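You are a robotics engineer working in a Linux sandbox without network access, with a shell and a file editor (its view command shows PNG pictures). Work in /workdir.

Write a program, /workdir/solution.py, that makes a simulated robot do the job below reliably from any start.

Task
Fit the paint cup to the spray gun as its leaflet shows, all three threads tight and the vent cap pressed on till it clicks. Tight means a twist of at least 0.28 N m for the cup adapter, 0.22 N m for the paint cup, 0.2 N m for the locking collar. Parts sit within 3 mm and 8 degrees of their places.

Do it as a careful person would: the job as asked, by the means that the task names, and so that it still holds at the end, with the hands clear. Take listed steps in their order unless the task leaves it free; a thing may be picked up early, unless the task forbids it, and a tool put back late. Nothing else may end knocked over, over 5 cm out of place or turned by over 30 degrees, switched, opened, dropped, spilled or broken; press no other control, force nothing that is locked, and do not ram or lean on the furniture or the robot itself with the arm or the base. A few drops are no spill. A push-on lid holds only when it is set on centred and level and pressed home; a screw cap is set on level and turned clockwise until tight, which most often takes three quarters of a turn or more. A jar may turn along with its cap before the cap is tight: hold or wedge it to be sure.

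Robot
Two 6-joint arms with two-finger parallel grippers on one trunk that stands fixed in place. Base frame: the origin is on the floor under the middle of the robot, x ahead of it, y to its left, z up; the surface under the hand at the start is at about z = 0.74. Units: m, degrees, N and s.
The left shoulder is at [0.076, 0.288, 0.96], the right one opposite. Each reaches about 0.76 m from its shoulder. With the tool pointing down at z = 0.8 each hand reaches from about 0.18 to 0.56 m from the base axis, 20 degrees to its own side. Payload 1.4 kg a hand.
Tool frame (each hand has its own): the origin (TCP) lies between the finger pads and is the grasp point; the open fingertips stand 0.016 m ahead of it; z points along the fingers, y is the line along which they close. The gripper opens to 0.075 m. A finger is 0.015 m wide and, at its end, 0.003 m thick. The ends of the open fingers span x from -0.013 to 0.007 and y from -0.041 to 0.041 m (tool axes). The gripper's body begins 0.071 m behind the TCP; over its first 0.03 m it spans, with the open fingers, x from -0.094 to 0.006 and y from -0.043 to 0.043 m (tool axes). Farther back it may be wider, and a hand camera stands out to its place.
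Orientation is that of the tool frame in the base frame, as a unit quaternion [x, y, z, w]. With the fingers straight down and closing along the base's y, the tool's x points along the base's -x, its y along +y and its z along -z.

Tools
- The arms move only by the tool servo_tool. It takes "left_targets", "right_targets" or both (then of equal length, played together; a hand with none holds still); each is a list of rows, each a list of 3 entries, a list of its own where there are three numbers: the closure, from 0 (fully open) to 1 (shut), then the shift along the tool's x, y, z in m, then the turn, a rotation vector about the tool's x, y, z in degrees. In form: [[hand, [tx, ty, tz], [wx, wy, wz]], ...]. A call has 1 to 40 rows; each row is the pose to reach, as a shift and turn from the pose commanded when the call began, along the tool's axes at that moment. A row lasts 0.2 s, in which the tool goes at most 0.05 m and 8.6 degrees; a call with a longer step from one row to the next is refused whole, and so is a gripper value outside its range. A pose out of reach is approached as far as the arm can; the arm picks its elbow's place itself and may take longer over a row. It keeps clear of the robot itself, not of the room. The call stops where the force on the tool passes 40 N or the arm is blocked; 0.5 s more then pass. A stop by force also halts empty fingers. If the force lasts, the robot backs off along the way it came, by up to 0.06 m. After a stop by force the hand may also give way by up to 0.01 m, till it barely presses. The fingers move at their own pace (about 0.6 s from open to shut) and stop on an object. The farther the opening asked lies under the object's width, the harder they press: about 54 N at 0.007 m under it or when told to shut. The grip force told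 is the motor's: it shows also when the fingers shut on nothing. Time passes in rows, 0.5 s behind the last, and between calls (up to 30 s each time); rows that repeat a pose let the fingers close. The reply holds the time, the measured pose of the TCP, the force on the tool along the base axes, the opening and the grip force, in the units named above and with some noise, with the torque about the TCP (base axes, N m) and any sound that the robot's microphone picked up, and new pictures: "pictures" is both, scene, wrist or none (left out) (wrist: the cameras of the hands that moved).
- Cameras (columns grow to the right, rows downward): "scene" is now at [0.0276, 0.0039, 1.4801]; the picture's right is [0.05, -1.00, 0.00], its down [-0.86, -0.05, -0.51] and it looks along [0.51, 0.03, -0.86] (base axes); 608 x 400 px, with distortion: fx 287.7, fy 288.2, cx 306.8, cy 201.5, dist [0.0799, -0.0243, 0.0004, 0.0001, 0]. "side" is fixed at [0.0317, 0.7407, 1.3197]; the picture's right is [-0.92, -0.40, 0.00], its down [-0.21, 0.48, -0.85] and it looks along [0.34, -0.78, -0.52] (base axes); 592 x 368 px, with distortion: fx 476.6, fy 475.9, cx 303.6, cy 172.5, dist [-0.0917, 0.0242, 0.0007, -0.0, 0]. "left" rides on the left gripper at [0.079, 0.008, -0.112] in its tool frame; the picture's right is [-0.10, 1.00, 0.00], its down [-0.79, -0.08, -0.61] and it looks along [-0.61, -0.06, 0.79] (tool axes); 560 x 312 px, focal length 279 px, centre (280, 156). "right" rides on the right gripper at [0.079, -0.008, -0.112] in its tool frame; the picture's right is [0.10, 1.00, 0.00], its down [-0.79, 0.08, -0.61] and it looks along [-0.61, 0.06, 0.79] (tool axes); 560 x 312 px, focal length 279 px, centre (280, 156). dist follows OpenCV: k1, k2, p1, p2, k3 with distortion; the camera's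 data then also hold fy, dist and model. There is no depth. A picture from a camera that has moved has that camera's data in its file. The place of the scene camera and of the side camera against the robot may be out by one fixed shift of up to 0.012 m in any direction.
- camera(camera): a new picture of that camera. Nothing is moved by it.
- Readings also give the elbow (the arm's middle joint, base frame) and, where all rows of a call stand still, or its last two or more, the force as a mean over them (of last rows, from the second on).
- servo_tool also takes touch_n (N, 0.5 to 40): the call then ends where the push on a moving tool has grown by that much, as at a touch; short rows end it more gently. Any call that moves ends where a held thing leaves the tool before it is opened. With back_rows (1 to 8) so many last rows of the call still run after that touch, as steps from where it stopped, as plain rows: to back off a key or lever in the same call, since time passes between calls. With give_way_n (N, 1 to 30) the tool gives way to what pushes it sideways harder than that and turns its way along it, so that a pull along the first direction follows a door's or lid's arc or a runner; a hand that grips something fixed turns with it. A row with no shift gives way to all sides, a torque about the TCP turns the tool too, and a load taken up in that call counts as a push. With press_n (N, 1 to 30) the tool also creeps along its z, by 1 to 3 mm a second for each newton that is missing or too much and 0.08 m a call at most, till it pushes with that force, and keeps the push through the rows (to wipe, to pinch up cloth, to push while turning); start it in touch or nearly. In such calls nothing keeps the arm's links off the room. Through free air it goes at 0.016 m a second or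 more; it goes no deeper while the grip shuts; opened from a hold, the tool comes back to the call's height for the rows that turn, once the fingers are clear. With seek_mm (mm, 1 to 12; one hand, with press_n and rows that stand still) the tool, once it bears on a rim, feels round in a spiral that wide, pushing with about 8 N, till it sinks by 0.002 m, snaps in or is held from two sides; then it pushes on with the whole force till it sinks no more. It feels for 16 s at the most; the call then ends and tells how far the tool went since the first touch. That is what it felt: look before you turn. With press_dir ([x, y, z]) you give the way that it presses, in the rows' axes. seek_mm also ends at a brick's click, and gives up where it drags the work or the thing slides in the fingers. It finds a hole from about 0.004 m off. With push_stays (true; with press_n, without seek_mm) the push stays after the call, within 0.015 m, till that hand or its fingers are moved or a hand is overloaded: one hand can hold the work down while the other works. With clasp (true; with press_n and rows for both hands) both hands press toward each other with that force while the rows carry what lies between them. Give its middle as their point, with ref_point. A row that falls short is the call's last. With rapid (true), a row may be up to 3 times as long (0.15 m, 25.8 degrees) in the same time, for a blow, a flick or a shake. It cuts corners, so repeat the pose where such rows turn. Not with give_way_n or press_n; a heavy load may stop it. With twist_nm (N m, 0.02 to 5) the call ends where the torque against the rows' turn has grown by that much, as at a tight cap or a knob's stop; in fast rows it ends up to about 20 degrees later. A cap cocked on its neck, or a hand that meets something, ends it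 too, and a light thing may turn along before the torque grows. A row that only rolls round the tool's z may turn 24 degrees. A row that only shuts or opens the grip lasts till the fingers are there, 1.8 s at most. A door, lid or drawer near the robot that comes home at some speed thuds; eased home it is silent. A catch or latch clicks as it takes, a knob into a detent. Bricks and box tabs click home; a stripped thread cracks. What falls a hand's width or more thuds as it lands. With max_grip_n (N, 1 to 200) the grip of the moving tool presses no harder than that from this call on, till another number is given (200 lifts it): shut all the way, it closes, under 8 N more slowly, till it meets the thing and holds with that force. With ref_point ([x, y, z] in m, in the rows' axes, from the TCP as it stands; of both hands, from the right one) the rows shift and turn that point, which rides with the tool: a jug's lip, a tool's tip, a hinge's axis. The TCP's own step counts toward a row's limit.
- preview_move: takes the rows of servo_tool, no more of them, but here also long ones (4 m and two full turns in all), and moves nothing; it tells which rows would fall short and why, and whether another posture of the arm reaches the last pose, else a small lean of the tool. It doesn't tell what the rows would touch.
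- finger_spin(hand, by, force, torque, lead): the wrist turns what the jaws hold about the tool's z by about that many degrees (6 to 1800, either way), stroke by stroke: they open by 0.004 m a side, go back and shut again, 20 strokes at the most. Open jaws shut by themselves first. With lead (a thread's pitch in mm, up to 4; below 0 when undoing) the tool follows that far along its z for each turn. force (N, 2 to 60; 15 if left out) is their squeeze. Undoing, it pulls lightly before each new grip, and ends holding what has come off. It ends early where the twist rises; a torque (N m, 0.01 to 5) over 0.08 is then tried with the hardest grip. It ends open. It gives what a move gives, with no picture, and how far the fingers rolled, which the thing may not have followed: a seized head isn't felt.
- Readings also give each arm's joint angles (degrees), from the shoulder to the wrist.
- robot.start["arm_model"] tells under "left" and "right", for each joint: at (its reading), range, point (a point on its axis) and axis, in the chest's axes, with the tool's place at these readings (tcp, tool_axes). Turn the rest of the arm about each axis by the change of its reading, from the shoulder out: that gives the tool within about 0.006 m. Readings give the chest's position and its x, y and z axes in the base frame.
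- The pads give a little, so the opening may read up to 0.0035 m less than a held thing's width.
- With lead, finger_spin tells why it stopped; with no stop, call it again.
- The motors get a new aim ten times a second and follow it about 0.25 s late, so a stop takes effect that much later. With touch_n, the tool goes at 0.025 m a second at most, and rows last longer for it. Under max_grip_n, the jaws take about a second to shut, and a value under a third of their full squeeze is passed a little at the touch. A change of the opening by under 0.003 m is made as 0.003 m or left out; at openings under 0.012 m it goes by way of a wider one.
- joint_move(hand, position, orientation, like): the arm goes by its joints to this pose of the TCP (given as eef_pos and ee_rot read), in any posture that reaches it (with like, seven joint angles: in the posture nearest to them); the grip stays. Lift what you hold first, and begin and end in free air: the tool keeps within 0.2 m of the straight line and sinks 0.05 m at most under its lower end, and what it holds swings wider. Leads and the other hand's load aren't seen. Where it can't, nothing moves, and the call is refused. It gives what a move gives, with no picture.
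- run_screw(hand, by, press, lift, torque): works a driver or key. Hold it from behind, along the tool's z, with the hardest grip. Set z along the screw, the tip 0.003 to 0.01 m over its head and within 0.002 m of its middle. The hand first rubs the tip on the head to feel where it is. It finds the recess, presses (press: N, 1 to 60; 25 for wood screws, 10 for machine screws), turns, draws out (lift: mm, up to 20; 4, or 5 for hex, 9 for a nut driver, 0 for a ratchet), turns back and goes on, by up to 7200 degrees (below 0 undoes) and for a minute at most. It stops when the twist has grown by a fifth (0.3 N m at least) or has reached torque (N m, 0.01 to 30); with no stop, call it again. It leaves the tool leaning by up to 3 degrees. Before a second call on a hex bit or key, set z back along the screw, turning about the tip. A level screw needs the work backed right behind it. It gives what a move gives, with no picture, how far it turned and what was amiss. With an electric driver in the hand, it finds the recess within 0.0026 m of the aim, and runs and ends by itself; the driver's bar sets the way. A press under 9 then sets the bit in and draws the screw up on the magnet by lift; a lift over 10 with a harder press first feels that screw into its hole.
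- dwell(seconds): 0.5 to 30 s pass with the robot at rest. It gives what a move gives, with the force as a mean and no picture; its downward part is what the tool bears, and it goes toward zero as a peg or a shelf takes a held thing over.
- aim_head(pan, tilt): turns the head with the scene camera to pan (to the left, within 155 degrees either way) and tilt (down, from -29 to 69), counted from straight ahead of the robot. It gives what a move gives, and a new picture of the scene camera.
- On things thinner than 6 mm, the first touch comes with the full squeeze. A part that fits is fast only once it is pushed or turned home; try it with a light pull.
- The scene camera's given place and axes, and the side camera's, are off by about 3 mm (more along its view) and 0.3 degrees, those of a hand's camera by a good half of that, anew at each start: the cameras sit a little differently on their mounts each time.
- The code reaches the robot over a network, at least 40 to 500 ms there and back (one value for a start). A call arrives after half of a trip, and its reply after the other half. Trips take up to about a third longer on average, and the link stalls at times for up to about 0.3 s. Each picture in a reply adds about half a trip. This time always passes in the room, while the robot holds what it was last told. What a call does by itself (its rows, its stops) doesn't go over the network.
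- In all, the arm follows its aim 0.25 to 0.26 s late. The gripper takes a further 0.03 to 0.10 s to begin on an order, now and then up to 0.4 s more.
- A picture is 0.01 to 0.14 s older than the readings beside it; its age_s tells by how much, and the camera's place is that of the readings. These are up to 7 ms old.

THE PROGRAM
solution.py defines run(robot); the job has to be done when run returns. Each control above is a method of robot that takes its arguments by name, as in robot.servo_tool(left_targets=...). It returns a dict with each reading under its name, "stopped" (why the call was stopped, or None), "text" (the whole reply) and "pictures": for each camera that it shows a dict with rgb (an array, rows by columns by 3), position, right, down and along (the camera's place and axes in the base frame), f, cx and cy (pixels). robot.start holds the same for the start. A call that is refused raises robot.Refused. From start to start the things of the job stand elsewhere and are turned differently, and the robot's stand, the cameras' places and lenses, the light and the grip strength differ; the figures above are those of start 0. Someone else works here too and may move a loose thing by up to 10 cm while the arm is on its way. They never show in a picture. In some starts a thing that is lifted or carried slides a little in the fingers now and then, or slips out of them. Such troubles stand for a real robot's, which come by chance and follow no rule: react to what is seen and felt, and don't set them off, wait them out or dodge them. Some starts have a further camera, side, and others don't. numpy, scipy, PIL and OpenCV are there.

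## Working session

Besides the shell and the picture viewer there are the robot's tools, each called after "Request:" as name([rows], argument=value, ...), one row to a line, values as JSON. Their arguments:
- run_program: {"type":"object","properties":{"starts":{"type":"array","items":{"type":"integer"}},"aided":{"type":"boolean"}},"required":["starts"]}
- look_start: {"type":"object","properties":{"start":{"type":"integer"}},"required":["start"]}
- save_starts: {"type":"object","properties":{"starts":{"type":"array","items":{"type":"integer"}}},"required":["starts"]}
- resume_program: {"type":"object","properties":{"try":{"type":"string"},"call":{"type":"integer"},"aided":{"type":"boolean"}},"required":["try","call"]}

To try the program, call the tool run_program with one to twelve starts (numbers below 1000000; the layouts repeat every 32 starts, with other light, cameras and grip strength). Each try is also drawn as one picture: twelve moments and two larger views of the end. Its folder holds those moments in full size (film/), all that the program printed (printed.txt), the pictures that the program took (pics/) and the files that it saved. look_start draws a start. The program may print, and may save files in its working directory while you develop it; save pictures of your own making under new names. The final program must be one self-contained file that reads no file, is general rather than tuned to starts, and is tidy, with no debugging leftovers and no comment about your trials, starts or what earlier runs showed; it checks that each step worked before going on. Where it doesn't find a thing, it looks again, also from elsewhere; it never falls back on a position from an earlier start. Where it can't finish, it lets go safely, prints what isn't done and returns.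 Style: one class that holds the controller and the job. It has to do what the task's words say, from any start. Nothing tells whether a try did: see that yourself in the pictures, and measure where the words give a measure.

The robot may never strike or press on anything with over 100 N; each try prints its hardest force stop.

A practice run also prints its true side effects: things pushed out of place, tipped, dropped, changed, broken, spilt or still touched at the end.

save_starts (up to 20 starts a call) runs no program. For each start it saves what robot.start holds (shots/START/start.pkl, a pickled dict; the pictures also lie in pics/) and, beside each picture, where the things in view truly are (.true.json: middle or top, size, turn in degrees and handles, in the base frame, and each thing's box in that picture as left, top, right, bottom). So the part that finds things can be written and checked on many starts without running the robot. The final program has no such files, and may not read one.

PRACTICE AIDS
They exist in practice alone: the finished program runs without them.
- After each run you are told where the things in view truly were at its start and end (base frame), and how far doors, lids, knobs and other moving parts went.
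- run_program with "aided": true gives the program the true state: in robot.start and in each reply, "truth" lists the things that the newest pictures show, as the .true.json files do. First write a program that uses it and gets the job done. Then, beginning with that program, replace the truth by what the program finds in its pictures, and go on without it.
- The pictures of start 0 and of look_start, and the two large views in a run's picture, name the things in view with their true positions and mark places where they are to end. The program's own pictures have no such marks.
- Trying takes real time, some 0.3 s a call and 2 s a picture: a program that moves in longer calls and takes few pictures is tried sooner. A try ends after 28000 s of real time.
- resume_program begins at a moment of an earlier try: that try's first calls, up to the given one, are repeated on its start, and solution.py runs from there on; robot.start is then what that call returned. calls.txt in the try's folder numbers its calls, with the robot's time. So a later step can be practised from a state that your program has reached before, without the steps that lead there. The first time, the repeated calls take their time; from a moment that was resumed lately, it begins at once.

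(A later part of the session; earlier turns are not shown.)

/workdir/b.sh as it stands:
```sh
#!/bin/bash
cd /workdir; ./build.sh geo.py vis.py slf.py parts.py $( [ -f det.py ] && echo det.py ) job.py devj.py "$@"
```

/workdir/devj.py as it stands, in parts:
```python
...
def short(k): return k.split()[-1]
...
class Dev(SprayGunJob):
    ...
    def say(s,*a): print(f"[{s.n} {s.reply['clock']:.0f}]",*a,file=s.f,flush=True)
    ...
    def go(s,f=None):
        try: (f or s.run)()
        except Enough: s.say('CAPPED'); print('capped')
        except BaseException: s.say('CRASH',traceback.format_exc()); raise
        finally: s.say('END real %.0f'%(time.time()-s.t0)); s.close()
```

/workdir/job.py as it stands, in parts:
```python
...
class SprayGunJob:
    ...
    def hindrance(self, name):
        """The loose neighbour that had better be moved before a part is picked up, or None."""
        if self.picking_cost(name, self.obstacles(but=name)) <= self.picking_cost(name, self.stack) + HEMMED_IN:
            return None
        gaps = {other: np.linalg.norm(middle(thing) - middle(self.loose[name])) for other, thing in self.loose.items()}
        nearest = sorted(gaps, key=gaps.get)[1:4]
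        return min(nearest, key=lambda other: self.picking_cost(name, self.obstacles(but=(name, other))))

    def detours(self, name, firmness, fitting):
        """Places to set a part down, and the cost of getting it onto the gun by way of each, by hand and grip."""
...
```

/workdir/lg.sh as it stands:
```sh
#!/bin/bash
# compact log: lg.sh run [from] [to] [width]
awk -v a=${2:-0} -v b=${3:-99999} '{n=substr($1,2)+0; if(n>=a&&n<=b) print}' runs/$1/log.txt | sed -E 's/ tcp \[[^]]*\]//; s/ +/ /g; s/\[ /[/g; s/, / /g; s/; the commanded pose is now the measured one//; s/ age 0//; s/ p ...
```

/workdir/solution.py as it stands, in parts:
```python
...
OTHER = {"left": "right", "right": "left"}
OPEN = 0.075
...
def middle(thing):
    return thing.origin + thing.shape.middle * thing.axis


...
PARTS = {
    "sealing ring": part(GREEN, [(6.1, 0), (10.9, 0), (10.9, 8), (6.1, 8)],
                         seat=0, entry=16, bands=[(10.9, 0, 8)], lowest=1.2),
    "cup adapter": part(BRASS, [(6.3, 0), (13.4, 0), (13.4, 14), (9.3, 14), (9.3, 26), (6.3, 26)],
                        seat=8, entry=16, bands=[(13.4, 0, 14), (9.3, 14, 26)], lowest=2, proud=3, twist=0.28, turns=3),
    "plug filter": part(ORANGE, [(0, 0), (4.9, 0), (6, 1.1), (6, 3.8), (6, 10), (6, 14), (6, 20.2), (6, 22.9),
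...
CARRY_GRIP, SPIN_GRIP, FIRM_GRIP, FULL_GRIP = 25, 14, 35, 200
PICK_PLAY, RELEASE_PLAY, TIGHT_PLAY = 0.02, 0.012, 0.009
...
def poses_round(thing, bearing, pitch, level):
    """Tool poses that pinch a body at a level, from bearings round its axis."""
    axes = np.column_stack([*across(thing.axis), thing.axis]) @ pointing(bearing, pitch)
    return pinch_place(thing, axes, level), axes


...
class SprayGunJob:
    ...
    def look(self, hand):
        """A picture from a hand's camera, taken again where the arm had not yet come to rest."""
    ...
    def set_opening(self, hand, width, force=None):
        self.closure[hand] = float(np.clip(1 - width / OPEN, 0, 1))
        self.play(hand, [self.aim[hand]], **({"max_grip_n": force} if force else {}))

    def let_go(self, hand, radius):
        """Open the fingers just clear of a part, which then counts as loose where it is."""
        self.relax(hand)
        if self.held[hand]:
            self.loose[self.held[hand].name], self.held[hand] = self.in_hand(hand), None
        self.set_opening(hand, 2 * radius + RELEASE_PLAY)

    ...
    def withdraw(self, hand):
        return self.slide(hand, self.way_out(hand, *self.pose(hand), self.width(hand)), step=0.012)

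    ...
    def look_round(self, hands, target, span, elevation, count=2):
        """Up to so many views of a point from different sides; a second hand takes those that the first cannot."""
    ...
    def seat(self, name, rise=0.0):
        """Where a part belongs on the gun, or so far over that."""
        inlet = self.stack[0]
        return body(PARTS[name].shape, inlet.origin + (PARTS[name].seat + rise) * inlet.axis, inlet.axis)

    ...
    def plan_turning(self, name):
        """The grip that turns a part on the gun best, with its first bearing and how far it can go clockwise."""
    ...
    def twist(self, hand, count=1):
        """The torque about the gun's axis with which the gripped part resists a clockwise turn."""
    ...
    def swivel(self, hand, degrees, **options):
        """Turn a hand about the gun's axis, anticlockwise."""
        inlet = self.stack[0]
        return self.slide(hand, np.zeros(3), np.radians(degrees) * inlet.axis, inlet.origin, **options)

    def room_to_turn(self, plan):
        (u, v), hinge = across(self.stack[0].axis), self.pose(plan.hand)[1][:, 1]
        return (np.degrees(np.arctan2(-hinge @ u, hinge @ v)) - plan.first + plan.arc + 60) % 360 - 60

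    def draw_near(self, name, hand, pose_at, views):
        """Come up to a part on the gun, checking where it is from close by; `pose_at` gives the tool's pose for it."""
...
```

```bash
cd /workdir && ./lg.sh 031_start412 0 999 210 | grep -v "spot \(collar\|lid\|strainer\|cap\|adapter\|filter\|cup\)\| dab \|hover\|sink\|later"
cat > full2.py <<'E'
from devj import *
def undo(s,name,most=45):
    plan=s.plan_turning(name); hand=plan.hand; s.loose[name]=s.stack.pop() if name=='last' else s.seat(name)
    keep=s.stack; s.stack=[t for t in s.stack if t.shape is not PARTS[name].shape]
    views=s.look_round([hand,OTHER[hand]],middle(s.seat(name)),0.19,20)
    yaws=lambda: {short(k):s.T[k]['yaw'] for k in ('cup adapter','paint cup','locking collar') if k in s.T}
    s.say('UNDO before',name,yaws())
    s.closure[hand]=1-min(1,(2*plan.radius+RELEASE_PLAY)/OPEN)
    s.draw_near(name,hand,lambda: poses_round(s.seat(name),plan.first-plan.arc/2,plan.pitch,plan.level),views)
    s.swivel(hand,-min(25,plan.arc/2-3)); idle=[]
    for _ in range(3): s.swivel(hand,2); idle.append(s.twist(hand,2))
    s.set_opening(hand,0,FULL_GRIP if plan.radius<0.02 else FIRM_GRIP); r0=s.room_to_turn(plan); out=[]
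    while s.room_to_turn(plan)<min(r0+most,plan.arc) and len(out)<30:
        s.swivel(hand,2.5); tw=s.twist(hand,3); s.look(hand)
        out.append(f"{s.room_to_turn(plan)-r0:.0f}:{-tw:.2f}:{s.T[name]['yaw']:.0f}")
    s.say('UNDO',name,'idle',np.round(idle,2).tolist(),' '.join(out)); s.let_go(hand,plan.radius); s.withdraw(hand)
    s.look_round([hand],middle(s.seat(name)),0.19,20,1); s.say('UNDO after',yaws())
def run(robot):
    s=Dev(robot); s.cap=3600
    def f():
        s.run()
        if len(s.stack)==11:
            try: undo(s,'locking collar')
            except Setback as e: s.say('UNDO failed',e)
    s.go(f)
E
./b.sh full2.py; python -m py_compile solution.py && echo ok
```

```text
[54 379] inlet [497.8 3.3 860. ] sup 0.51 1202 {'left': array([-0.1 -0.5 -0.1 1.7 3.5 -1.2]) 'right': array([-0.6 0.2 0.3 -4.9 -1.9 0. ])}
[54 379] spot ring 0.22 [-42.6 -19.4 -102.2] tilt 71 vs truth [4.4 -0.4 7.8] tilt 0
[54 379] spot liner 0.76 [-80.6 -18.8 -90.8] tilt 1 vs truth [0.4 -1.8 1.2] tilt 0
[60 418] close ring 0.69 [-46.3 -21.5 -111. ] tilt 2 vs truth [0.7 -2.5 -1. ] tilt 0
[66 428] close cup 0.50 [162.2 -157.4 -100.8] tilt 91 vs truth [1.2 -0.4 -3.8] tilt 90
[66 428] ==== sealing ring real 249
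[72 462] close ring 0.67 [-46.4 -21.6 -110.5] tilt 2 vs truth [0.6 -2.6 -0.5] tilt 0
[72 462] aside cup liner
[78 478] close liner 0.77 [-81.3 -17.6 -91.2] tilt 1 vs truth [-0.3 -0.6 0.8] tilt 0
[78 478] plan liner right r 26 pitch 25 level 41.9 contact 9.5 play 20 cost 0.0/6.8 z [40.6 -7.2 -91.1] GOAL [-77.8 -179.3 -91.5] [0. 0. 100.]
[81 510] sight 0.55 sup 0.71 moved [0.3 0.1 0. ] own [122.1 -9.9 -126. ]
[84 514] shut lag [-1.3 -2.3 -1.3] F [-0.2 -0.1 0.4] T [0.0 0.02 0.03] w 0.0483 22.0
[87 517] grip own 0.32 0 1.0 vs truth [0.8 1.3 1.2] tilt 1
[90 521] grip own 0.31 0 2.6 vs truth [-0.3 -2.4 2.8] tilt 0
[106 539] close ring 0.85 [-46.6 -19. -111. ] tilt 0 vs truth [0.4 -0. -1. ] tilt 0
[106 539] plan ring right r 11 pitch 50 level 11.9 contact 5.0 play 20 cost 1.4/4.2 z [77.1 0.2 -63.7] 
[109 550] sight 0.58 sup 0.81 moved [1.1 -1.4 -0.2] own [148.7 8.8 -52.1]
[113 556] shut lag [-1. -1.4 -2.2] F [-0.7 0.3 0.8] T [0.03 0.04 0.02] w 0.0207 23.7
[116 559] grip own 0.51 0 0.0 vs truth [1.2 0.5 -0.8] tilt 1
[119 563] grip own 0.57 0 1.2 vs truth [3.5 0.1 -1.6] tilt 1
[127 576] line ring own 1.03 0 0.0 at [-3.3 -0.2 29.2] lean 1.2 gun [0.4 -0. ] vs truth [0. -0.2 0.2] tilt 0
[144 600] line ring own 0.84 0 1.2 at [0.5 0.1 0.2] lean 0.3 gun [0.3 0.2] vs truth [-0.5 0.1 0.2] tilt 0
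[155 614] inspect ring 0.74 at [0.2 0. 0.2] lean 0.8 gun [0.2 0.2] vs truth [-0.8 0.1 0.2] tilt 0
[155 614] END real 517
ok
```

Request:
run_program(starts=[540,572,513,522,534,536,515,512,517,531,521,533], aided=true)

```text
start 540: the program ran to its end; ended at 2232 s after 1387 calls; force stops 1, the hardest at 40 N; side effects: none; picture: runs/032_start540/film.png
truly, at the start (base frame, m): sealing ring middle [0.341, 0.311, 0.75], turned 169.0 degrees; plug filter middle [0.513, 0.332, 0.761], turned 28.0 degrees; cup liner middle [0.419, -0.014, 0.771], turned -91.0 degrees; paint strainer middle [0.591, -0.061, 0.757], turned 153.0 degrees; cup lid middle [0.349, -0.268, 0.763], turned -144.0 degrees; cup adapter middle [0.455, 0.317, 0.762], turned 67.0 degrees; paint cup middle [0.66, -0.154, 0.766], turned 89.0 degrees; locking collar middle [0.585, -0.308, 0.767], turned 6.0 degrees; vent cap middle [0.519, -0.223, 0.756], turned -119.0 degrees; spray gun middle [0.497, -0.014, 0.817], turned -90.0 degrees; gun parts board middle [0.477, 0.003, 0.791], turned -90.0 degrees
truly, at the end (base frame, m): sealing ring middle [0.497, 0.004, 0.867], turned 21.0 degrees; plug filter middle [0.497, 0.004, 0.897], turned 21.0 degrees; cup liner middle [0.497, 0.004, 0.933], turned -48.0 degrees; paint strainer middle [0.497, 0.004, 0.955], turned 118.0 degrees; cup lid middle [0.497, 0.004, 0.972], turned -135.0 degrees; cup adapter middle [0.497, 0.004, 0.884], turned 38.0 degrees; paint cup middle [0.497, 0.004, 0.916], turned 133.0 degrees; locking collar middle [0.497, 0.004, 0.954], turned 86.0 degrees; vent cap middle [0.497, 0.004, 0.987], turned -97.0 degrees; spray gun middle [0.497, -0.013, 0.817], turned -90.0 degrees;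 gun parts board middle [0.477, 0.004, 0.791], turned -90.0 degrees; spray gun leaflet middle [0.776, 0.08, 0.873], turned -87.0 degrees
The sealing ring is fitted.
The cup adapter is fitted.
The plug filter is fitted.
The paint cup is fitted.
The cup liner is fitted.
The paint strainer is fitted.
The cup lid is fitted.
The locking collar is fitted.
The vent cap is fitted.

start 572: the program ran to its end; ended at 2204 s after 1309 calls; force stops 0; side effects: none; picture: runs/032_start572/film.png
truly, at the start (base frame, m): sealing ring middle [0.341, 0.311, 0.75], turned 169.0 degrees; plug filter middle [0.513, 0.332, 0.761], turned 28.0 degrees; cup liner middle [0.419, -0.014, 0.771], turned -91.0 degrees; paint strainer middle [0.591, -0.061, 0.757], turned 153.0 degrees; cup lid middle [0.349, -0.268, 0.763], turned -144.0 degrees; cup adapter middle [0.455, 0.317, 0.762], turned 67.0 degrees; paint cup middle [0.66, -0.154, 0.766], turned 89.0 degrees; locking collar middle [0.585, -0.308, 0.767], turned 6.0 degrees; vent cap middle [0.519, -0.223, 0.756], turned -119.0 degrees; gun parts board middle [0.477, 0.003, 0.791], turned -90.0 degrees; spray gun middle [0.497, -0.014, 0.817], turned -90.0 degrees; spray gun leaflet middle [0.776, 0.08, 0.873], turned -87.0 degrees
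truly, at the end (base frame, m): sealing ring middle [0.497, 0.004, 0.867], turned 81.0 degrees; plug filter middle [0.497, 0.004, 0.897], turned 36.0 degrees; cup liner middle [0.497, 0.004, 0.933], turned -176.0 degrees; paint strainer middle [0.497, 0.004, 0.955], turned 119.0 degrees; cup lid middle [0.497, 0.004, 0.972], turned -69.0 degrees; cup adapter middle [0.497, 0.004, 0.884], turned 20.0 degrees; paint cup middle [0.497, 0.004, 0.916], turned 115.0 degrees; locking collar middle [0.497, 0.004, 0.954], turned 89.0 degrees; vent cap middle [0.497, 0.004, 0.986], turned -148.0 degrees; spray gun middle [0.497, -0.014, 0.817], turned -90.0 degrees; gun parts board middle [0.477, 0.004, 0.791], turned -90.0 degrees; spray gun leaflet middle [0.776, 0.08, 0.873], turned -87.0 degrees
The sealing ring is fitted.
The cup adapter is fitted.
The plug filter is fitted.
The paint cup is fitted.
The cup liner is fitted.
The paint strainer is fitted.
The cup lid is fitted.
The locking collar is fitted.
Setback: the vent cap slipped out of the fingers.
The vent cap is fitted.

start 513: the program ran to its end; ended at 1979 s after 1028 calls; force stops 0; side effects: none; picture: runs/032_start513/film.png
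truly, at the start (base frame, m): sealing ring middle [0.263, 0.432, 0.753], turned 138.0 degrees; plug filter middle [0.359, 0.331, 0.761], turned 92.0 degrees; cup liner middle [0.263, 0.188, 0.771], turned -17.0 degrees; paint strainer middle [0.199, 0.045, 0.757], turned -104.0 degrees; cup lid middle [0.456, -0.005, 0.763], turned -117.0 degrees; cup adapter middle [0.452, 0.252, 0.762], turned -100.0 degrees; paint cup middle [0.42, 0.095, 0.78], turned 102.0 degrees; locking collar middle [0.224, -0.17, 0.767], turned 104.0 degrees; vent cap middle [0.225, -0.101, 0.756], turned 51.0 degrees; spray gun middle [0.347, 0.086, 0.817], turned -90.0 degrees; gun parts board middle [0.327, 0.103, 0.791], turned -90.0 degrees; spray gun leaflet middle [0.616, 0.115, 0.873], turned -92.0 degrees
truly, at the end (base frame, m): sealing ring middle [0.346, 0.103, 0.867], turned 146.0 degrees; plug filter middle [0.347, 0.103, 0.897], turned 28.0 degrees; cup liner middle [0.347, 0.103, 0.933], turned -95.0 degrees; paint strainer middle [0.346, 0.103, 0.955], turned -116.0 degrees; cup lid middle [0.346, 0.103, 0.972], turned -155.0 degrees; cup adapter middle [0.347, 0.103, 0.884], turned 143.0 degrees; paint cup middle [0.347, 0.103, 0.916], turned 38.0 degrees; locking collar middle [0.347, 0.103, 0.954], turned -111.0 degrees; vent cap middle [0.346, 0.103, 0.986], turned 169.0 degrees; spray gun middle [0.347, 0.086, 0.817], turned -90.0 degrees; gun parts board middle [0.327, 0.103, 0.791], turned -90.0 degrees; spray gun leaflet middle [0.616, 0.115, 0.873], turned -92.0 degrees
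The sealing ring is fitted.
The cup adapter is fitted.
The plug filter is fitted.
The paint cup is fitted.
The cup liner is fitted.
The paint strainer is fitted.
The cup lid is fitted.
The locking collar is fitted.
The vent cap is fitted.

start 522: the program ran to its end; ended at 1421 s after 686 calls; force stops 0; side effects: none; picture: runs/032_start522/film.png
truly, at the start (base frame, m): sealing ring middle [0.295, 0.092, 0.753], turned 1.0 degrees; plug filter middle [0.386, 0.326, 0.761], turned 6.0 degrees; cup liner middle [0.526, 0.265, 0.767], turned -9.0 degrees; paint strainer middle [0.311, -0.006, 0.757], turned 41.0 degrees; cup lid middle [0.287, -0.116, 0.763], turned 150.0 degrees; cup adapter middle [0.358, 0.403, 0.762], turned -179.0 degrees; paint cup middle [0.252, 0.364, 0.78], turned -156.0 degrees; locking collar middle [0.461, 0.105, 0.767], turned -165.0 degrees; vent cap middle [0.337, 0.135, 0.756], turned -47.0 degrees; spray gun middle [0.397, 0.086, 0.817], turned -90.0 degrees; gun parts board middle [0.377, 0.103, 0.791], turned -90.0 degrees
truly, at the end (base frame, m): sealing ring middle [0.397, 0.104, 0.867], turned 81.0 degrees; plug filter middle [0.397, 0.104, 0.897], turned -51.0 degrees; cup liner middle [0.562, -0.096, 0.762], turned 179.0 degrees; paint strainer middle [0.311, -0.006, 0.757], turned 41.0 degrees; cup lid middle [0.287, -0.116, 0.763], turned 150.0 degrees; cup adapter middle [0.397, 0.104, 0.884], turned 122.0 degrees; paint cup middle [0.397, 0.104, 0.916], turned 88.0 degrees; locking collar middle [0.461, 0.105, 0.767], turned -165.0 degrees; vent cap middle [0.337, 0.135, 0.756], turned -47.0 degrees; spray gun middle [0.397, 0.086, 0.817], turned -90.0 degrees; gun parts board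 middle [0.377, 0.103, 0.791], turned -90.0 degrees; spray gun leaflet middle [0.677, 0.126, 0.873], turned -89.0 degrees; tester case leaflet middle [0.896, -0.117, 0.873], turned -90.0 degrees
The sealing ring is fitted.
The cup adapter is fitted.
The plug filter is fitted.
The paint cup is fitted.
Setback: the cup liner cannot be held upright over the gun in this grip.
Setback: the left arm found no clear way.
Setback: the left arm found no clear way.
Setback: the left arm found no clear way.
Setback: the left arm found no clear way.
Setback: the left arm found no clear way.
Setback: the cup liner slipped out of the fingers.
capped

start 534: the program ran to its end; ended at 1737 s after 1046 calls; force stops 0; side effects: none; picture: runs/032_start534/film.png
truly, at the start (base frame, m): sealing ring middle [0.525, -0.007, 0.753], turned 86.0 degrees; plug filter middle [0.396, 0.217, 0.761], turned -109.0 degrees; cup liner middle [0.318, 0.071, 0.771], turned -6.0 degrees; paint strainer middle [0.343, 0.169, 0.757], turned 71.0 degrees; cup lid middle [0.382, -0.035, 0.763], turned -120.0 degrees; cup adapter middle [0.475, 0.44, 0.762], turned -88.0 degrees; paint cup middle [0.312, 0.406, 0.78], turned -19.0 degrees; locking collar middle [0.281, -0.015, 0.764], turned 24.0 degrees; vent cap middle [0.51, 0.137, 0.756], turned 103.0 degrees; spray gun middle [0.447, 0.086, 0.817], turned -90.0 degrees; gun parts board middle [0.427, 0.103, 0.791], turned -90.0 degrees; spray gun leaflet middle [0.718, 0.013, 0.873], turned -92.0 degrees
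truly, at the end (base frame, m): sealing ring middle [0.447, 0.103, 0.867], turned 22.0 degrees; plug filter middle [0.446, 0.103, 0.897], turned 91.0 degrees; cup liner middle [0.447, 0.103, 0.933], turned -6.0 degrees; paint strainer middle [0.447, 0.103, 0.955], turned 59.0 degrees; cup lid middle [0.447, 0.103, 0.972], turned -100.0 degrees; cup adapter middle [0.447, 0.103, 0.884], turned 171.0 degrees; paint cup middle [0.447, 0.103, 0.916], turned -39.0 degrees; locking collar middle [0.447, 0.103, 0.954], turned -179.0 degrees; vent cap middle [0.447, 0.103, 0.986], turned 170.0 degrees; spray gun middle [0.447, 0.086, 0.817], turned -90.0 degrees; gun parts board middle [0.427, 0.103, 0.791], turned -90.0 degrees; spray gun leaflet middle [0.718, 0.013, 0.873], turned -92.0 degrees
The sealing ring is fitted.
The cup adapter is fitted.
The plug filter is fitted.
The paint cup is fitted.
The cup liner is fitted.
The paint strainer is fitted.
The cup lid is fitted.
The locking collar is fitted.
The vent cap is fitted.

start 536: the program ran to its end; ended at 2142 s after 1144 calls; force stops 0; side effects: none; picture: runs/032_start536/film.png
truly, at the start (base frame, m): sealing ring middle [0.39, 0.286, 0.753], turned 162.0 degrees; plug filter middle [0.222, 0.116, 0.761], turned 24.0 degrees; cup liner middle [0.214, 0.24, 0.771], turned 176.0 degrees; paint strainer middle [0.212, -0.199, 0.757], turned 103.0 degrees; cup lid middle [0.389, -0.133, 0.763], turned 12.0 degrees; cup adapter middle [0.206, 0.022, 0.762], turned -69.0 degrees; paint cup middle [0.455, 0.272, 0.78], turned 116.0 degrees; locking collar middle [0.472, 0.023, 0.764], turned -86.0 degrees; vent cap middle [0.404, 0.084, 0.756], turned -37.0 degrees; spray gun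 middle [0.347, 0.086, 0.817], turned -90.0 degrees; gun parts board middle [0.327, 0.103, 0.791], turned -90.0 degrees; spray gun leaflet middle [0.628, 0.17, 0.873], turned -90.0 degrees
truly, at the end (base frame, m): sealing ring middle [0.347, 0.103, 0.867], turned 141.0 degrees; plug filter middle [0.347, 0.104, 0.897], turned -54.0 degrees; cup liner middle [0.347, 0.104, 0.933], turned -59.0 degrees; paint strainer middle [0.347, 0.104, 0.955], turned -141.0 degrees; cup lid middle [0.347, 0.104, 0.972], turned 47.0 degrees; cup adapter middle [0.347, 0.104, 0.884], turned -17.0 degrees; paint cup middle [0.347, 0.104, 0.916], turned 98.0 degrees; locking collar middle [0.347, 0.104, 0.954], turned -78.0 degrees; vent cap middle [0.347, 0.104, 0.986], turned -123.0 degrees; spray gun middle [0.347, 0.086, 0.817], turned -90.0 degrees; gun parts board middle [0.327, 0.103, 0.791], turned -90.0 degrees; spray gun leaflet middle [0.628, 0.17, 0.873], turned -90.0 degrees
The sealing ring is fitted.
The cup adapter is fitted.
The plug filter is fitted.
The paint cup is fitted.
The cup liner is fitted.
The paint strainer is fitted.
The cup lid is fitted.
The locking collar is fitted.
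The vent cap is fitted.

start 515: the program ran to its end; ended at 1950 s after 1081 calls; force stops 0; side effects: none; picture: runs/032_start515/film.png
truly, at the start (base frame, m): sealing ring middle [0.239, 0.325, 0.749], turned 122.0 degrees; plug filter middle [0.426, 0.158, 0.761], turned -108.0 degrees; cup liner middle [0.233, 0.004, 0.768], turned -36.0 degrees; paint strainer middle [0.255, 0.154, 0.757], turned -26.0 degrees; cup lid middle [0.287, -0.133, 0.763], turned -23.0 degrees; cup adapter middle [0.495, 0.083, 0.762], turned 120.0 degrees; paint cup middle [0.396, 0.308, 0.78], turned -81.0 degrees; locking collar middle [0.503, -0.041, 0.767], turned -77.0 degrees; vent cap middle [0.378, -0.266, 0.756], turned -34.0 degrees; spray gun middle [0.397, -0.014, 0.817], turned -90.0 degrees; gun parts board middle [0.377, 0.003, 0.791], turned -90.0 degrees
truly, at the end (base frame, m): sealing ring middle [0.397, 0.003, 0.867], turned -156.0 degrees; plug filter middle [0.397, 0.003, 0.897], turned -110.0 degrees; cup liner middle [0.397, 0.003, 0.933], turned -34.0 degrees; paint strainer middle [0.397, 0.003, 0.955], turned 43.0 degrees; cup lid middle [0.397, 0.003, 0.972], turned 13.0 degrees; cup adapter middle [0.397, 0.003, 0.884], turned -73.0 degrees; paint cup middle [0.397, 0.003, 0.916], turned -93.0 degrees; locking collar middle [0.397, 0.003, 0.954], turned -32.0 degrees; vent cap middle [0.397, 0.003, 0.986], turned 20.0 degrees; spray gun middle [0.397, -0.015, 0.817], turned -90.0 degrees; gun parts board middle [0.377, 0.003, 0.791], turned -90.0 degrees; spray gun leaflet middle [0.667, 0.088, 0.873], turned -91.0 degrees
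The sealing ring is fitted.
The cup adapter is fitted.
The plug filter is fitted.
The paint cup is fitted.
The cup liner is fitted.
The paint strainer is fitted.
The cup lid is fitted.
The locking collar is fitted.
The vent cap is fitted.

start 512: the program ran to its end; ended at 2001 s after 1225 calls; force stops 0; side effects: none; picture: runs/032_start512/film.png
truly, at the start (base frame, m): sealing ring middle [0.29, 0.251, 0.749], turned 40.0 degrees; plug filter middle [0.33, 0.12, 0.761], turned -85.0 degrees; cup liner middle [0.452, 0.273, 0.771], turned -126.0 degrees; paint strainer middle [0.389, -0.105, 0.757], turned -171.0 degrees; cup lid middle [0.539, -0.361, 0.763], turned 162.0 degrees; cup adapter middle [0.538, 0.262, 0.762], turned 148.0 degrees; paint cup middle [0.542, 0.11, 0.78], turned 45.0 degrees; locking collar middle [0.377, -0.265, 0.767], turned 24.0 degrees; vent cap middle [0.568, -0.122, 0.751], turned -69.0 degrees; spray gun middle [0.447, -0.064, 0.817], turned -90.0 degrees
truly, at the end (base frame, m): sealing ring middle [0.447, -0.047, 0.867], turned 175.0 degrees; plug filter middle [0.447, -0.047, 0.897], turned -82.0 degrees; cup liner middle [0.447, -0.047, 0.933], turned -152.0 degrees; paint strainer middle [0.446, -0.047, 0.955], turned 131.0 degrees; cup lid middle [0.447, -0.047, 0.972], turned 148.0 degrees; cup adapter middle [0.446, -0.047, 0.884], turned 81.0 degrees; paint cup middle [0.446, -0.047, 0.916], turned 95.0 degrees; locking collar middle [0.446, -0.047, 0.954], turned 112.0 degrees; vent cap middle [0.447, -0.047, 0.986], turned -42.0 degrees; spray gun middle [0.446, -0.065, 0.817], turned -90.0 degrees; gun parts board middle [0.427, -0.047, 0.791], turned -90.0 degrees; spray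 gun leaflet middle [0.698, -0.136, 0.873], turned -88.0 degrees
Setback: the sealing ring is no longer where it was.
The sealing ring is fitted.
The cup adapter is fitted.
The plug filter is fitted.
The paint cup is fitted.
The cup liner is fitted.
The paint strainer is fitted.
The cup lid is fitted.
The locking collar is fitted.
The vent cap is fitted.

start 517: the program ran to its end; ended at 1855 s after 1200 calls; force stops 0; side effects: none; picture: runs/032_start517/film.png
truly, at the start (base frame, m): sealing ring middle [0.463, 0.211, 0.753], turned -108.0 degrees; plug filter middle [0.523, 0.427, 0.761], turned -97.0 degrees; cup liner middle [0.467, 0.47, 0.767], turned -146.0 degrees; paint strainer middle [0.567, -0.257, 0.754], turned 16.0 degrees; cup lid middle [0.58, -0.029, 0.763], turned 118.0 degrees; cup adapter middle [0.424, 0.357, 0.762], turned 100.0 degrees; paint cup middle [0.647, 0.068, 0.767], turned -147.0 degrees; locking collar middle [0.417, 0.062, 0.767], turned -149.0 degrees; vent cap middle [0.425, -0.098, 0.756], turned 2.0 degrees; spray gun middle [0.497, 0.086, 0.817], turned -90.0 degrees; gun parts board middle [0.477, 0.103, 0.791], turned -90.0 degrees
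truly, at the end (base frame, m): sealing ring middle [0.497, 0.103, 0.867], turned -68.0 degrees; plug filter middle [0.497, 0.103, 0.897], turned -115.0 degrees; cup liner middle [0.497, 0.103, 0.933], turned 84.0 degrees; paint strainer middle [0.497, 0.103, 0.955], turned 143.0 degrees; cup lid middle [0.497, 0.103, 0.972], turned 118.0 degrees; cup adapter middle [0.497, 0.104, 0.884], turned 48.0 degrees; paint cup middle [0.497, 0.104, 0.916], turned 171.0 degrees; locking collar middle [0.497, 0.104, 0.954], turned -159.0 degrees; vent cap middle [0.497, 0.103, 0.986], turned 57.0 degrees; spray gun middle [0.497, 0.086, 0.817], turned -90.0 degrees; gun parts board middle [0.477, 0.103, 0.791], turned -90.0 degrees; spray gun leaflet middle [0.772, 0.149, 0.873], turned -87.0 degrees
The sealing ring is fitted.
The cup adapter is fitted.
The plug filter is fitted.
The paint cup is fitted.
The cup liner is fitted.
The paint strainer is fitted.
The cup lid is fitted.
The locking collar is fitted.
The vent cap is fitted.

start 531: the program ran to its end; ended at 1814 s after 1203 calls; force stops 0; side effects: none; picture: runs/032_start531/film.png
truly, at the start (base frame, m): sealing ring middle [0.514, -0.032, 0.749], turned -148.0 degrees; plug filter middle [0.338, 0.072, 0.761], turned 179.0 degrees; cup liner middle [0.31, 0.201, 0.771], turned 5.0 degrees; paint strainer middle [0.24, -0.032, 0.755], turned 54.0 degrees; cup lid middle [0.522, -0.169, 0.759], turned -109.0 degrees; cup adapter middle [0.275, 0.327, 0.762], turned 142.0 degrees; paint cup middle [0.496, 0.223, 0.78], turned -70.0 degrees; locking collar middle [0.359, -0.292, 0.767], turned -98.0 degrees; vent cap middle [0.313, -0.059, 0.756], turned 41.0 degrees; spray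 gun middle [0.397, 0.036, 0.817], turned -90.0 degrees; gun parts board middle [0.377, 0.053, 0.791], turned -90.0 degrees
truly, at the end (base frame, m): sealing ring middle [0.397, 0.054, 0.867], turned -103.0 degrees; plug filter middle [0.397, 0.054, 0.897], turned 173.0 degrees; cup liner middle [0.397, 0.053, 0.933], turned -71.0 degrees; paint strainer middle [0.397, 0.053, 0.955], turned -48.0 degrees; cup lid middle [0.397, 0.053, 0.972], turned -68.0 degrees; cup adapter middle [0.397, 0.054, 0.884], turned -36.0 degrees; paint cup middle [0.397, 0.054, 0.916], turned -120.0 degrees; locking collar middle [0.397, 0.054, 0.954], turned -15.0 degrees; vent cap middle [0.397, 0.053, 0.987], turned -32.0 degrees; spray gun middle [0.397, 0.036, 0.817], turned -90.0 degrees; gun parts board middle [0.377, 0.053, 0.791], turned -90.0 degrees; spray gun leaflet middle [0.665, 0.115, 0.873], turned -88.0 degrees
The sealing ring is fitted.
The cup adapter is fitted.
The plug filter is fitted.
The paint cup is fitted.
The cup liner is fitted.
The paint strainer is fitted.
The cup lid is fitted.
The locking collar is fitted.
The vent cap is fitted.

start 521: the program ran to its end; ended at 1834 s after 1147 calls; force stops 0; side effects: none; picture: runs/032_start521/film.png
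truly, at the start (base frame, m): sealing ring middle [0.428, 0.366, 0.744], turned 52.0 degrees; plug filter middle [0.523, 0.124, 0.746], turned 111.0 degrees; cup liner middle [0.323, 0.15, 0.771], turned 166.0 degrees; paint strainer middle [0.239, -0.325, 0.755], turned 64.0 degrees; cup lid middle [0.326, -0.311, 0.763], turned -134.0 degrees; cup adapter middle [0.481, 0.274, 0.762], turned -174.0 degrees; paint cup middle [0.3, 0.035, 0.78], turned 54.0 degrees; locking collar middle [0.473, -0.34, 0.767], turned 24.0 degrees; vent cap middle [0.336, -0.084, 0.756], turned -157.0 degrees; spray gun middle [0.397, -0.014, 0.817], turned -90.0 degrees; gun parts board middle [0.377, 0.003, 0.791], turned -90.0 degrees; spray gun leaflet middle [0.633, 0.038, 0.873], turned -89.0 degrees
truly, at the end (base frame, m): sealing ring middle [0.397, 0.003, 0.867], turned 102.0 degrees; plug filter middle [0.396, 0.004, 0.897], turned -176.0 degrees; cup liner middle [0.397, 0.004, 0.933], turned -129.0 degrees; paint strainer middle [0.397, 0.004, 0.955], turned 0.0 degrees; cup lid middle [0.397, 0.004, 0.972], turned -130.0 degrees; cup adapter middle [0.397, 0.004, 0.884], turned 137.0 degrees; paint cup middle [0.397, 0.004, 0.916], turned 146.0 degrees; locking collar middle [0.397, 0.004, 0.954], turned 96.0 degrees; vent cap middle [0.397, 0.004, 0.986], turned -152.0 degrees; spray gun middle [0.397, -0.014, 0.817], turned -90.0 degrees; gun parts board middle [0.377, 0.003, 0.791], turned -90.0 degrees; spray gun leaflet middle [0.633, 0.038, 0.873], turned -89.0 degrees
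The sealing ring is fitted.
The cup adapter is fitted.
Setback: the plug filter cannot be set down.
The plug filter is fitted.
The paint cup is fitted.
The cup liner is fitted.
The paint strainer is fitted.
The cup lid is fitted.
The locking collar is fitted.
The vent cap is fitted.

start 533: the program ran to its end; ended at 2240 s after 1306 calls; force stops 0; side effects: none; picture: runs/032_start533/film.png
truly, at the start (base frame, m): sealing ring middle [0.429, -0.062, 0.753], turned -111.0 degrees; plug filter middle [0.509, 0.335, 0.761], turned 51.0 degrees; cup liner middle [0.433, 0.241, 0.771], turned 129.0 degrees; paint strainer middle [0.614, -0.04, 0.757], turned -151.0 degrees; cup lid middle [0.499, -0.288, 0.763], turned -70.0 degrees; cup adapter middle [0.448, -0.015, 0.762], turned 78.0 degrees; paint cup middle [0.567, -0.154, 0.78], turned -30.0 degrees; locking collar middle [0.603, -0.313, 0.767], turned -163.0 degrees; vent cap middle [0.518, -0.362, 0.75], turned 0.0 degrees; spray gun middle [0.547, -0.014, 0.817], turned -90.0 degrees; gun parts board middle [0.527, 0.003, 0.791], turned -90.0 degrees
truly, at the end (base frame, m): sealing ring middle [0.547, 0.003, 0.867], turned -51.0 degrees; plug filter middle [0.547, 0.003, 0.897], turned 81.0 degrees; cup liner middle [0.547, 0.003, 0.933], turned 46.0 degrees; paint strainer middle [0.546, 0.004, 0.955], turned 149.0 degrees; cup lid middle [0.546, 0.004, 0.972], turned -92.0 degrees; cup adapter middle [0.547, 0.004, 0.884], turned 0.0 degrees; paint cup middle [0.547, 0.004, 0.916], turned -1.0 degrees; locking collar middle [0.547, 0.004, 0.954], turned -97.0 degrees; vent cap middle [0.546, 0.004, 0.986], turned 85.0 degrees; spray gun middle [0.547, -0.014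, 0.817], turned -90.0 degrees; gun parts board middle [0.527, 0.003, 0.791], turned -90.0 degrees; spray gun leaflet middle [0.818, 0.028, 0.873], turned -91.0 degrees
The sealing ring is fitted.
The cup adapter is fitted.
The plug filter is fitted.
The paint cup is fitted.
The cup liner is fitted.
The paint strainer is fitted.
The cup lid is fitted.
The locking collar is fitted.
The vent cap is fitted.
```

```bash
cd /workdir && cp old/final_028.py solution.py
grep -h UNDO runs/032_start*/log.txt | cut -c1-330
```

```text
[1129 1888] UNDO before locking collar {'adapter': 77.0, 'cup': 92.0, 'collar': 66.0}
[1219 1993] UNDO locking collar idle [-0.04, -0.02, -0.03] 1:0.10:67 3:0.30:69 6:0.26:72 8:0.27:74 10:0.22:76 13:0.22:79 16:0.17:81 18:0.20:83 21:0.16:86 23:0.14:89 26:0.11:91 29:0.08:94 32:0.05:97 34:0.04:99 37:0.06:102 39:0.07:104 41:0.10:107 44:0.02:109 47:0.02:112
[1225 2001] UNDO after {'adapter': 81.0, 'cup': 95.0, 'collar': 112.0}
[931 1850] UNDO before locking collar {'adapter': 138.0, 'cup': 33.0, 'collar': -157.0}
[1022 1970] UNDO locking collar idle [-0.02, -0.02, 0.01] 1:0.13:-156 3:0.24:-154 5:0.27:-152 8:0.26:-150 10:0.30:-147 13:0.26:-145 16:0.23:-142 18:0.23:-140 21:0.17:-137 24:0.14:-135 26:0.14:-133 29:0.12:-130 31:0.07:-127 34:0.05:-124 37:0.04:-121 39:0.05:-119 42:0.03:-116 44:0.05:-114 47:0.04:-112
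[1028 1979] UNDO after {'adapter': 143.0, 'cup': 38.0, 'collar': -111.0}
[985 1837] UNDO before locking collar {'adapter': -80.0, 'cup': -99.0, 'collar': -77.0}
[1075 1942] UNDO locking collar idle [-0.05, -0.01, -0.03] 1:0.24:-75 3:0.26:-73 6:0.27:-71 8:0.31:-69 11:0.25:-66 13:0.28:-64 16:0.19:-61 19:0.23:-59 21:0.16:-57 24:0.14:-54 26:0.14:-51 29:0.10:-49 32:0.10:-47 34:0.06:-44 37:0.06:-42 40:0.03:-39 42:0.04:-37 45:0.02:-34 47:0.06:-31
[1081 1949] UNDO after {'adapter': -73.0, 'cup': -93.0, 'collar': -32.0}
[1104 1755] UNDO before locking collar {'adapter': 44.0, 'cup': 167.0, 'collar': 154.0}
[1194 1847] UNDO locking collar idle [-0.01, -0.01, -0.05] 1:0.17:155 3:0.28:157 5:0.30:159 8:0.30:162 10:0.23:164 13:0.21:167 16:0.19:169 18:0.18:172 21:0.16:175 24:0.13:177 26:0.11:-180 29:0.09:-177 32:0.07:-174 34:0.05:-172 37:0.04:-169 39:0.06:-166 42:0.07:-164 44:0.05:-161 47:0.06:-158
[1200 1855] UNDO after {'adapter': 48.0, 'cup': 171.0, 'collar': -159.0}
[1051 1740] UNDO before locking collar {'adapter': 132.0, 'cup': 141.0, 'collar': 52.0}
[1141 1827] UNDO locking collar idle [-0.02, -0.02, -0.03] 1:0.13:53 3:0.24:55 6:0.25:57 8:0.27:59 11:0.26:62 13:0.21:64 16:0.20:66 18:0.18:68 21:0.20:71 24:0.15:74 26:0.12:76 29:0.11:79 32:0.09:81 34:0.04:84 37:0.07:86 39:0.07:89 42:0.02:91 44:0.04:93 47:0.04:96
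[1147 1834] UNDO after {'adapter': 137.0, 'cup': 146.0, 'collar': 96.0}
[1108 1720] UNDO before locking collar {'adapter': -41.0, 'cup': -125.0, 'collar': -62.0}
[1197 1807] UNDO locking collar idle [0.01, -0.0, -0.01] 1:0.19:-61 3:0.28:-59 6:0.29:-57 8:0.28:-55 11:0.27:-52 13:0.25:-50 16:0.21:-47 19:0.18:-44 21:0.14:-42 24:0.16:-39 27:0.11:-36 29:0.10:-33 32:0.09:-31 35:0.05:-28 37:0.05:-25 40:0.03:-22 42:0.06:-20 45:0.06:-17 47:0.07:-14
[1203 1814] UNDO after {'adapter': -36.0, 'cup': -120.0, 'collar': -15.0}
[1208 2118] UNDO before locking collar {'adapter': -4.0, 'cup': -5.0, 'collar': -142.0}
[1300 2232] UNDO locking collar idle [0.02, 0.0, 0.0] 1:0.18:-141 4:0.27:-139 6:0.23:-137 9:0.23:-134 11:0.18:-132 14:0.17:-129 16:0.21:-127 19:0.15:-124 21:0.15:-122 24:0.12:-119 26:0.12:-117 29:0.12:-114 32:0.07:-111 34:0.04:-109 37:0.04:-107 39:0.08:-104 42:0.06:-102 44:0.04:-99 47:0.05:-97
[1306 2239] UNDO after {'adapter': 0.0, 'cup': -1.0, 'collar': -97.0}
[951 1635] UNDO before locking collar {'adapter': 165.0, 'cup': -45.0, 'collar': 135.0}
[1040 1729] UNDO locking collar idle [-0.03, -0.03, -0.0] 1:0.16:136 3:0.26:138 6:0.25:140 8:0.26:143 11:0.24:145 13:0.25:148 16:0.22:151 18:0.22:153 21:0.15:156 24:0.15:158 26:0.11:161 29:0.11:164 31:0.07:166 35:0.05:169 37:0.05:172 39:0.05:174 42:0.05:176 44:0.07:179 47:0.04:-179
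[1046 1736] UNDO after {'adapter': 171.0, 'cup': -39.0, 'collar': -179.0}
[1049 2020] UNDO before locking collar {'adapter': -24.0, 'cup': 91.0, 'collar': -126.0}
[1138 2132] UNDO locking collar idle [-0.01, 0.0, -0.01] 1:0.15:-125 3:0.24:-123 5:0.29:-121 7:0.26:-118 10:0.26:-115 13:0.21:-113 15:0.22:-110 18:0.23:-107 21:0.19:-104 23:0.19:-101 26:0.12:-98 29:0.10:-96 32:0.08:-93 34:0.06:-90 37:0.07:-87 39:0.05:-85 42:0.05:-82 45:0.03:-80 47:0.06:-77
[1144 2141] UNDO after {'adapter': -17.0, 'cup': 98.0, 'collar': -78.0}
[1292 2130] UNDO before locking collar {'adapter': 34.0, 'cup': 128.0, 'collar': 38.0}
[1381 2225] UNDO locking collar idle [-0.01, -0.04, -0.03] 1:0.22:40 3:0.29:43 6:0.29:45 8:0.25:47 11:0.22:50 13:0.19:52 16:0.20:55 18:0.17:57 21:0.14:60 24:0.11:63 26:0.12:65 29:0.11:68 32:0.07:71 34:0.05:73 37:0.06:76 39:0.05:78 42:0.07:81 44:0.05:84 47:0.08:86
[1387 2232] UNDO after {'adapter': 38.0, 'cup': 133.0, 'collar': 86.0}
[1214 2092] UNDO before locking collar {'adapter': 16.0, 'cup': 111.0, 'collar': 42.0}
[1303 2197] UNDO locking collar idle [0.02, 0.03, -0.01] 1:0.16:44 4:0.22:46 6:0.23:48 8:0.23:51 11:0.20:53 14:0.21:56 16:0.16:59 18:0.15:61 21:0.14:64 24:0.15:66 26:0.11:69 29:0.08:72 32:0.07:75 34:0.09:77 37:0.06:79 39:0.07:82 42:0.07:85 44:0.08:87 47:0.08:89
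[1309 2204] UNDO after {'adapter': 20.0, 'cup': 115.0, 'collar': 89.0}
```

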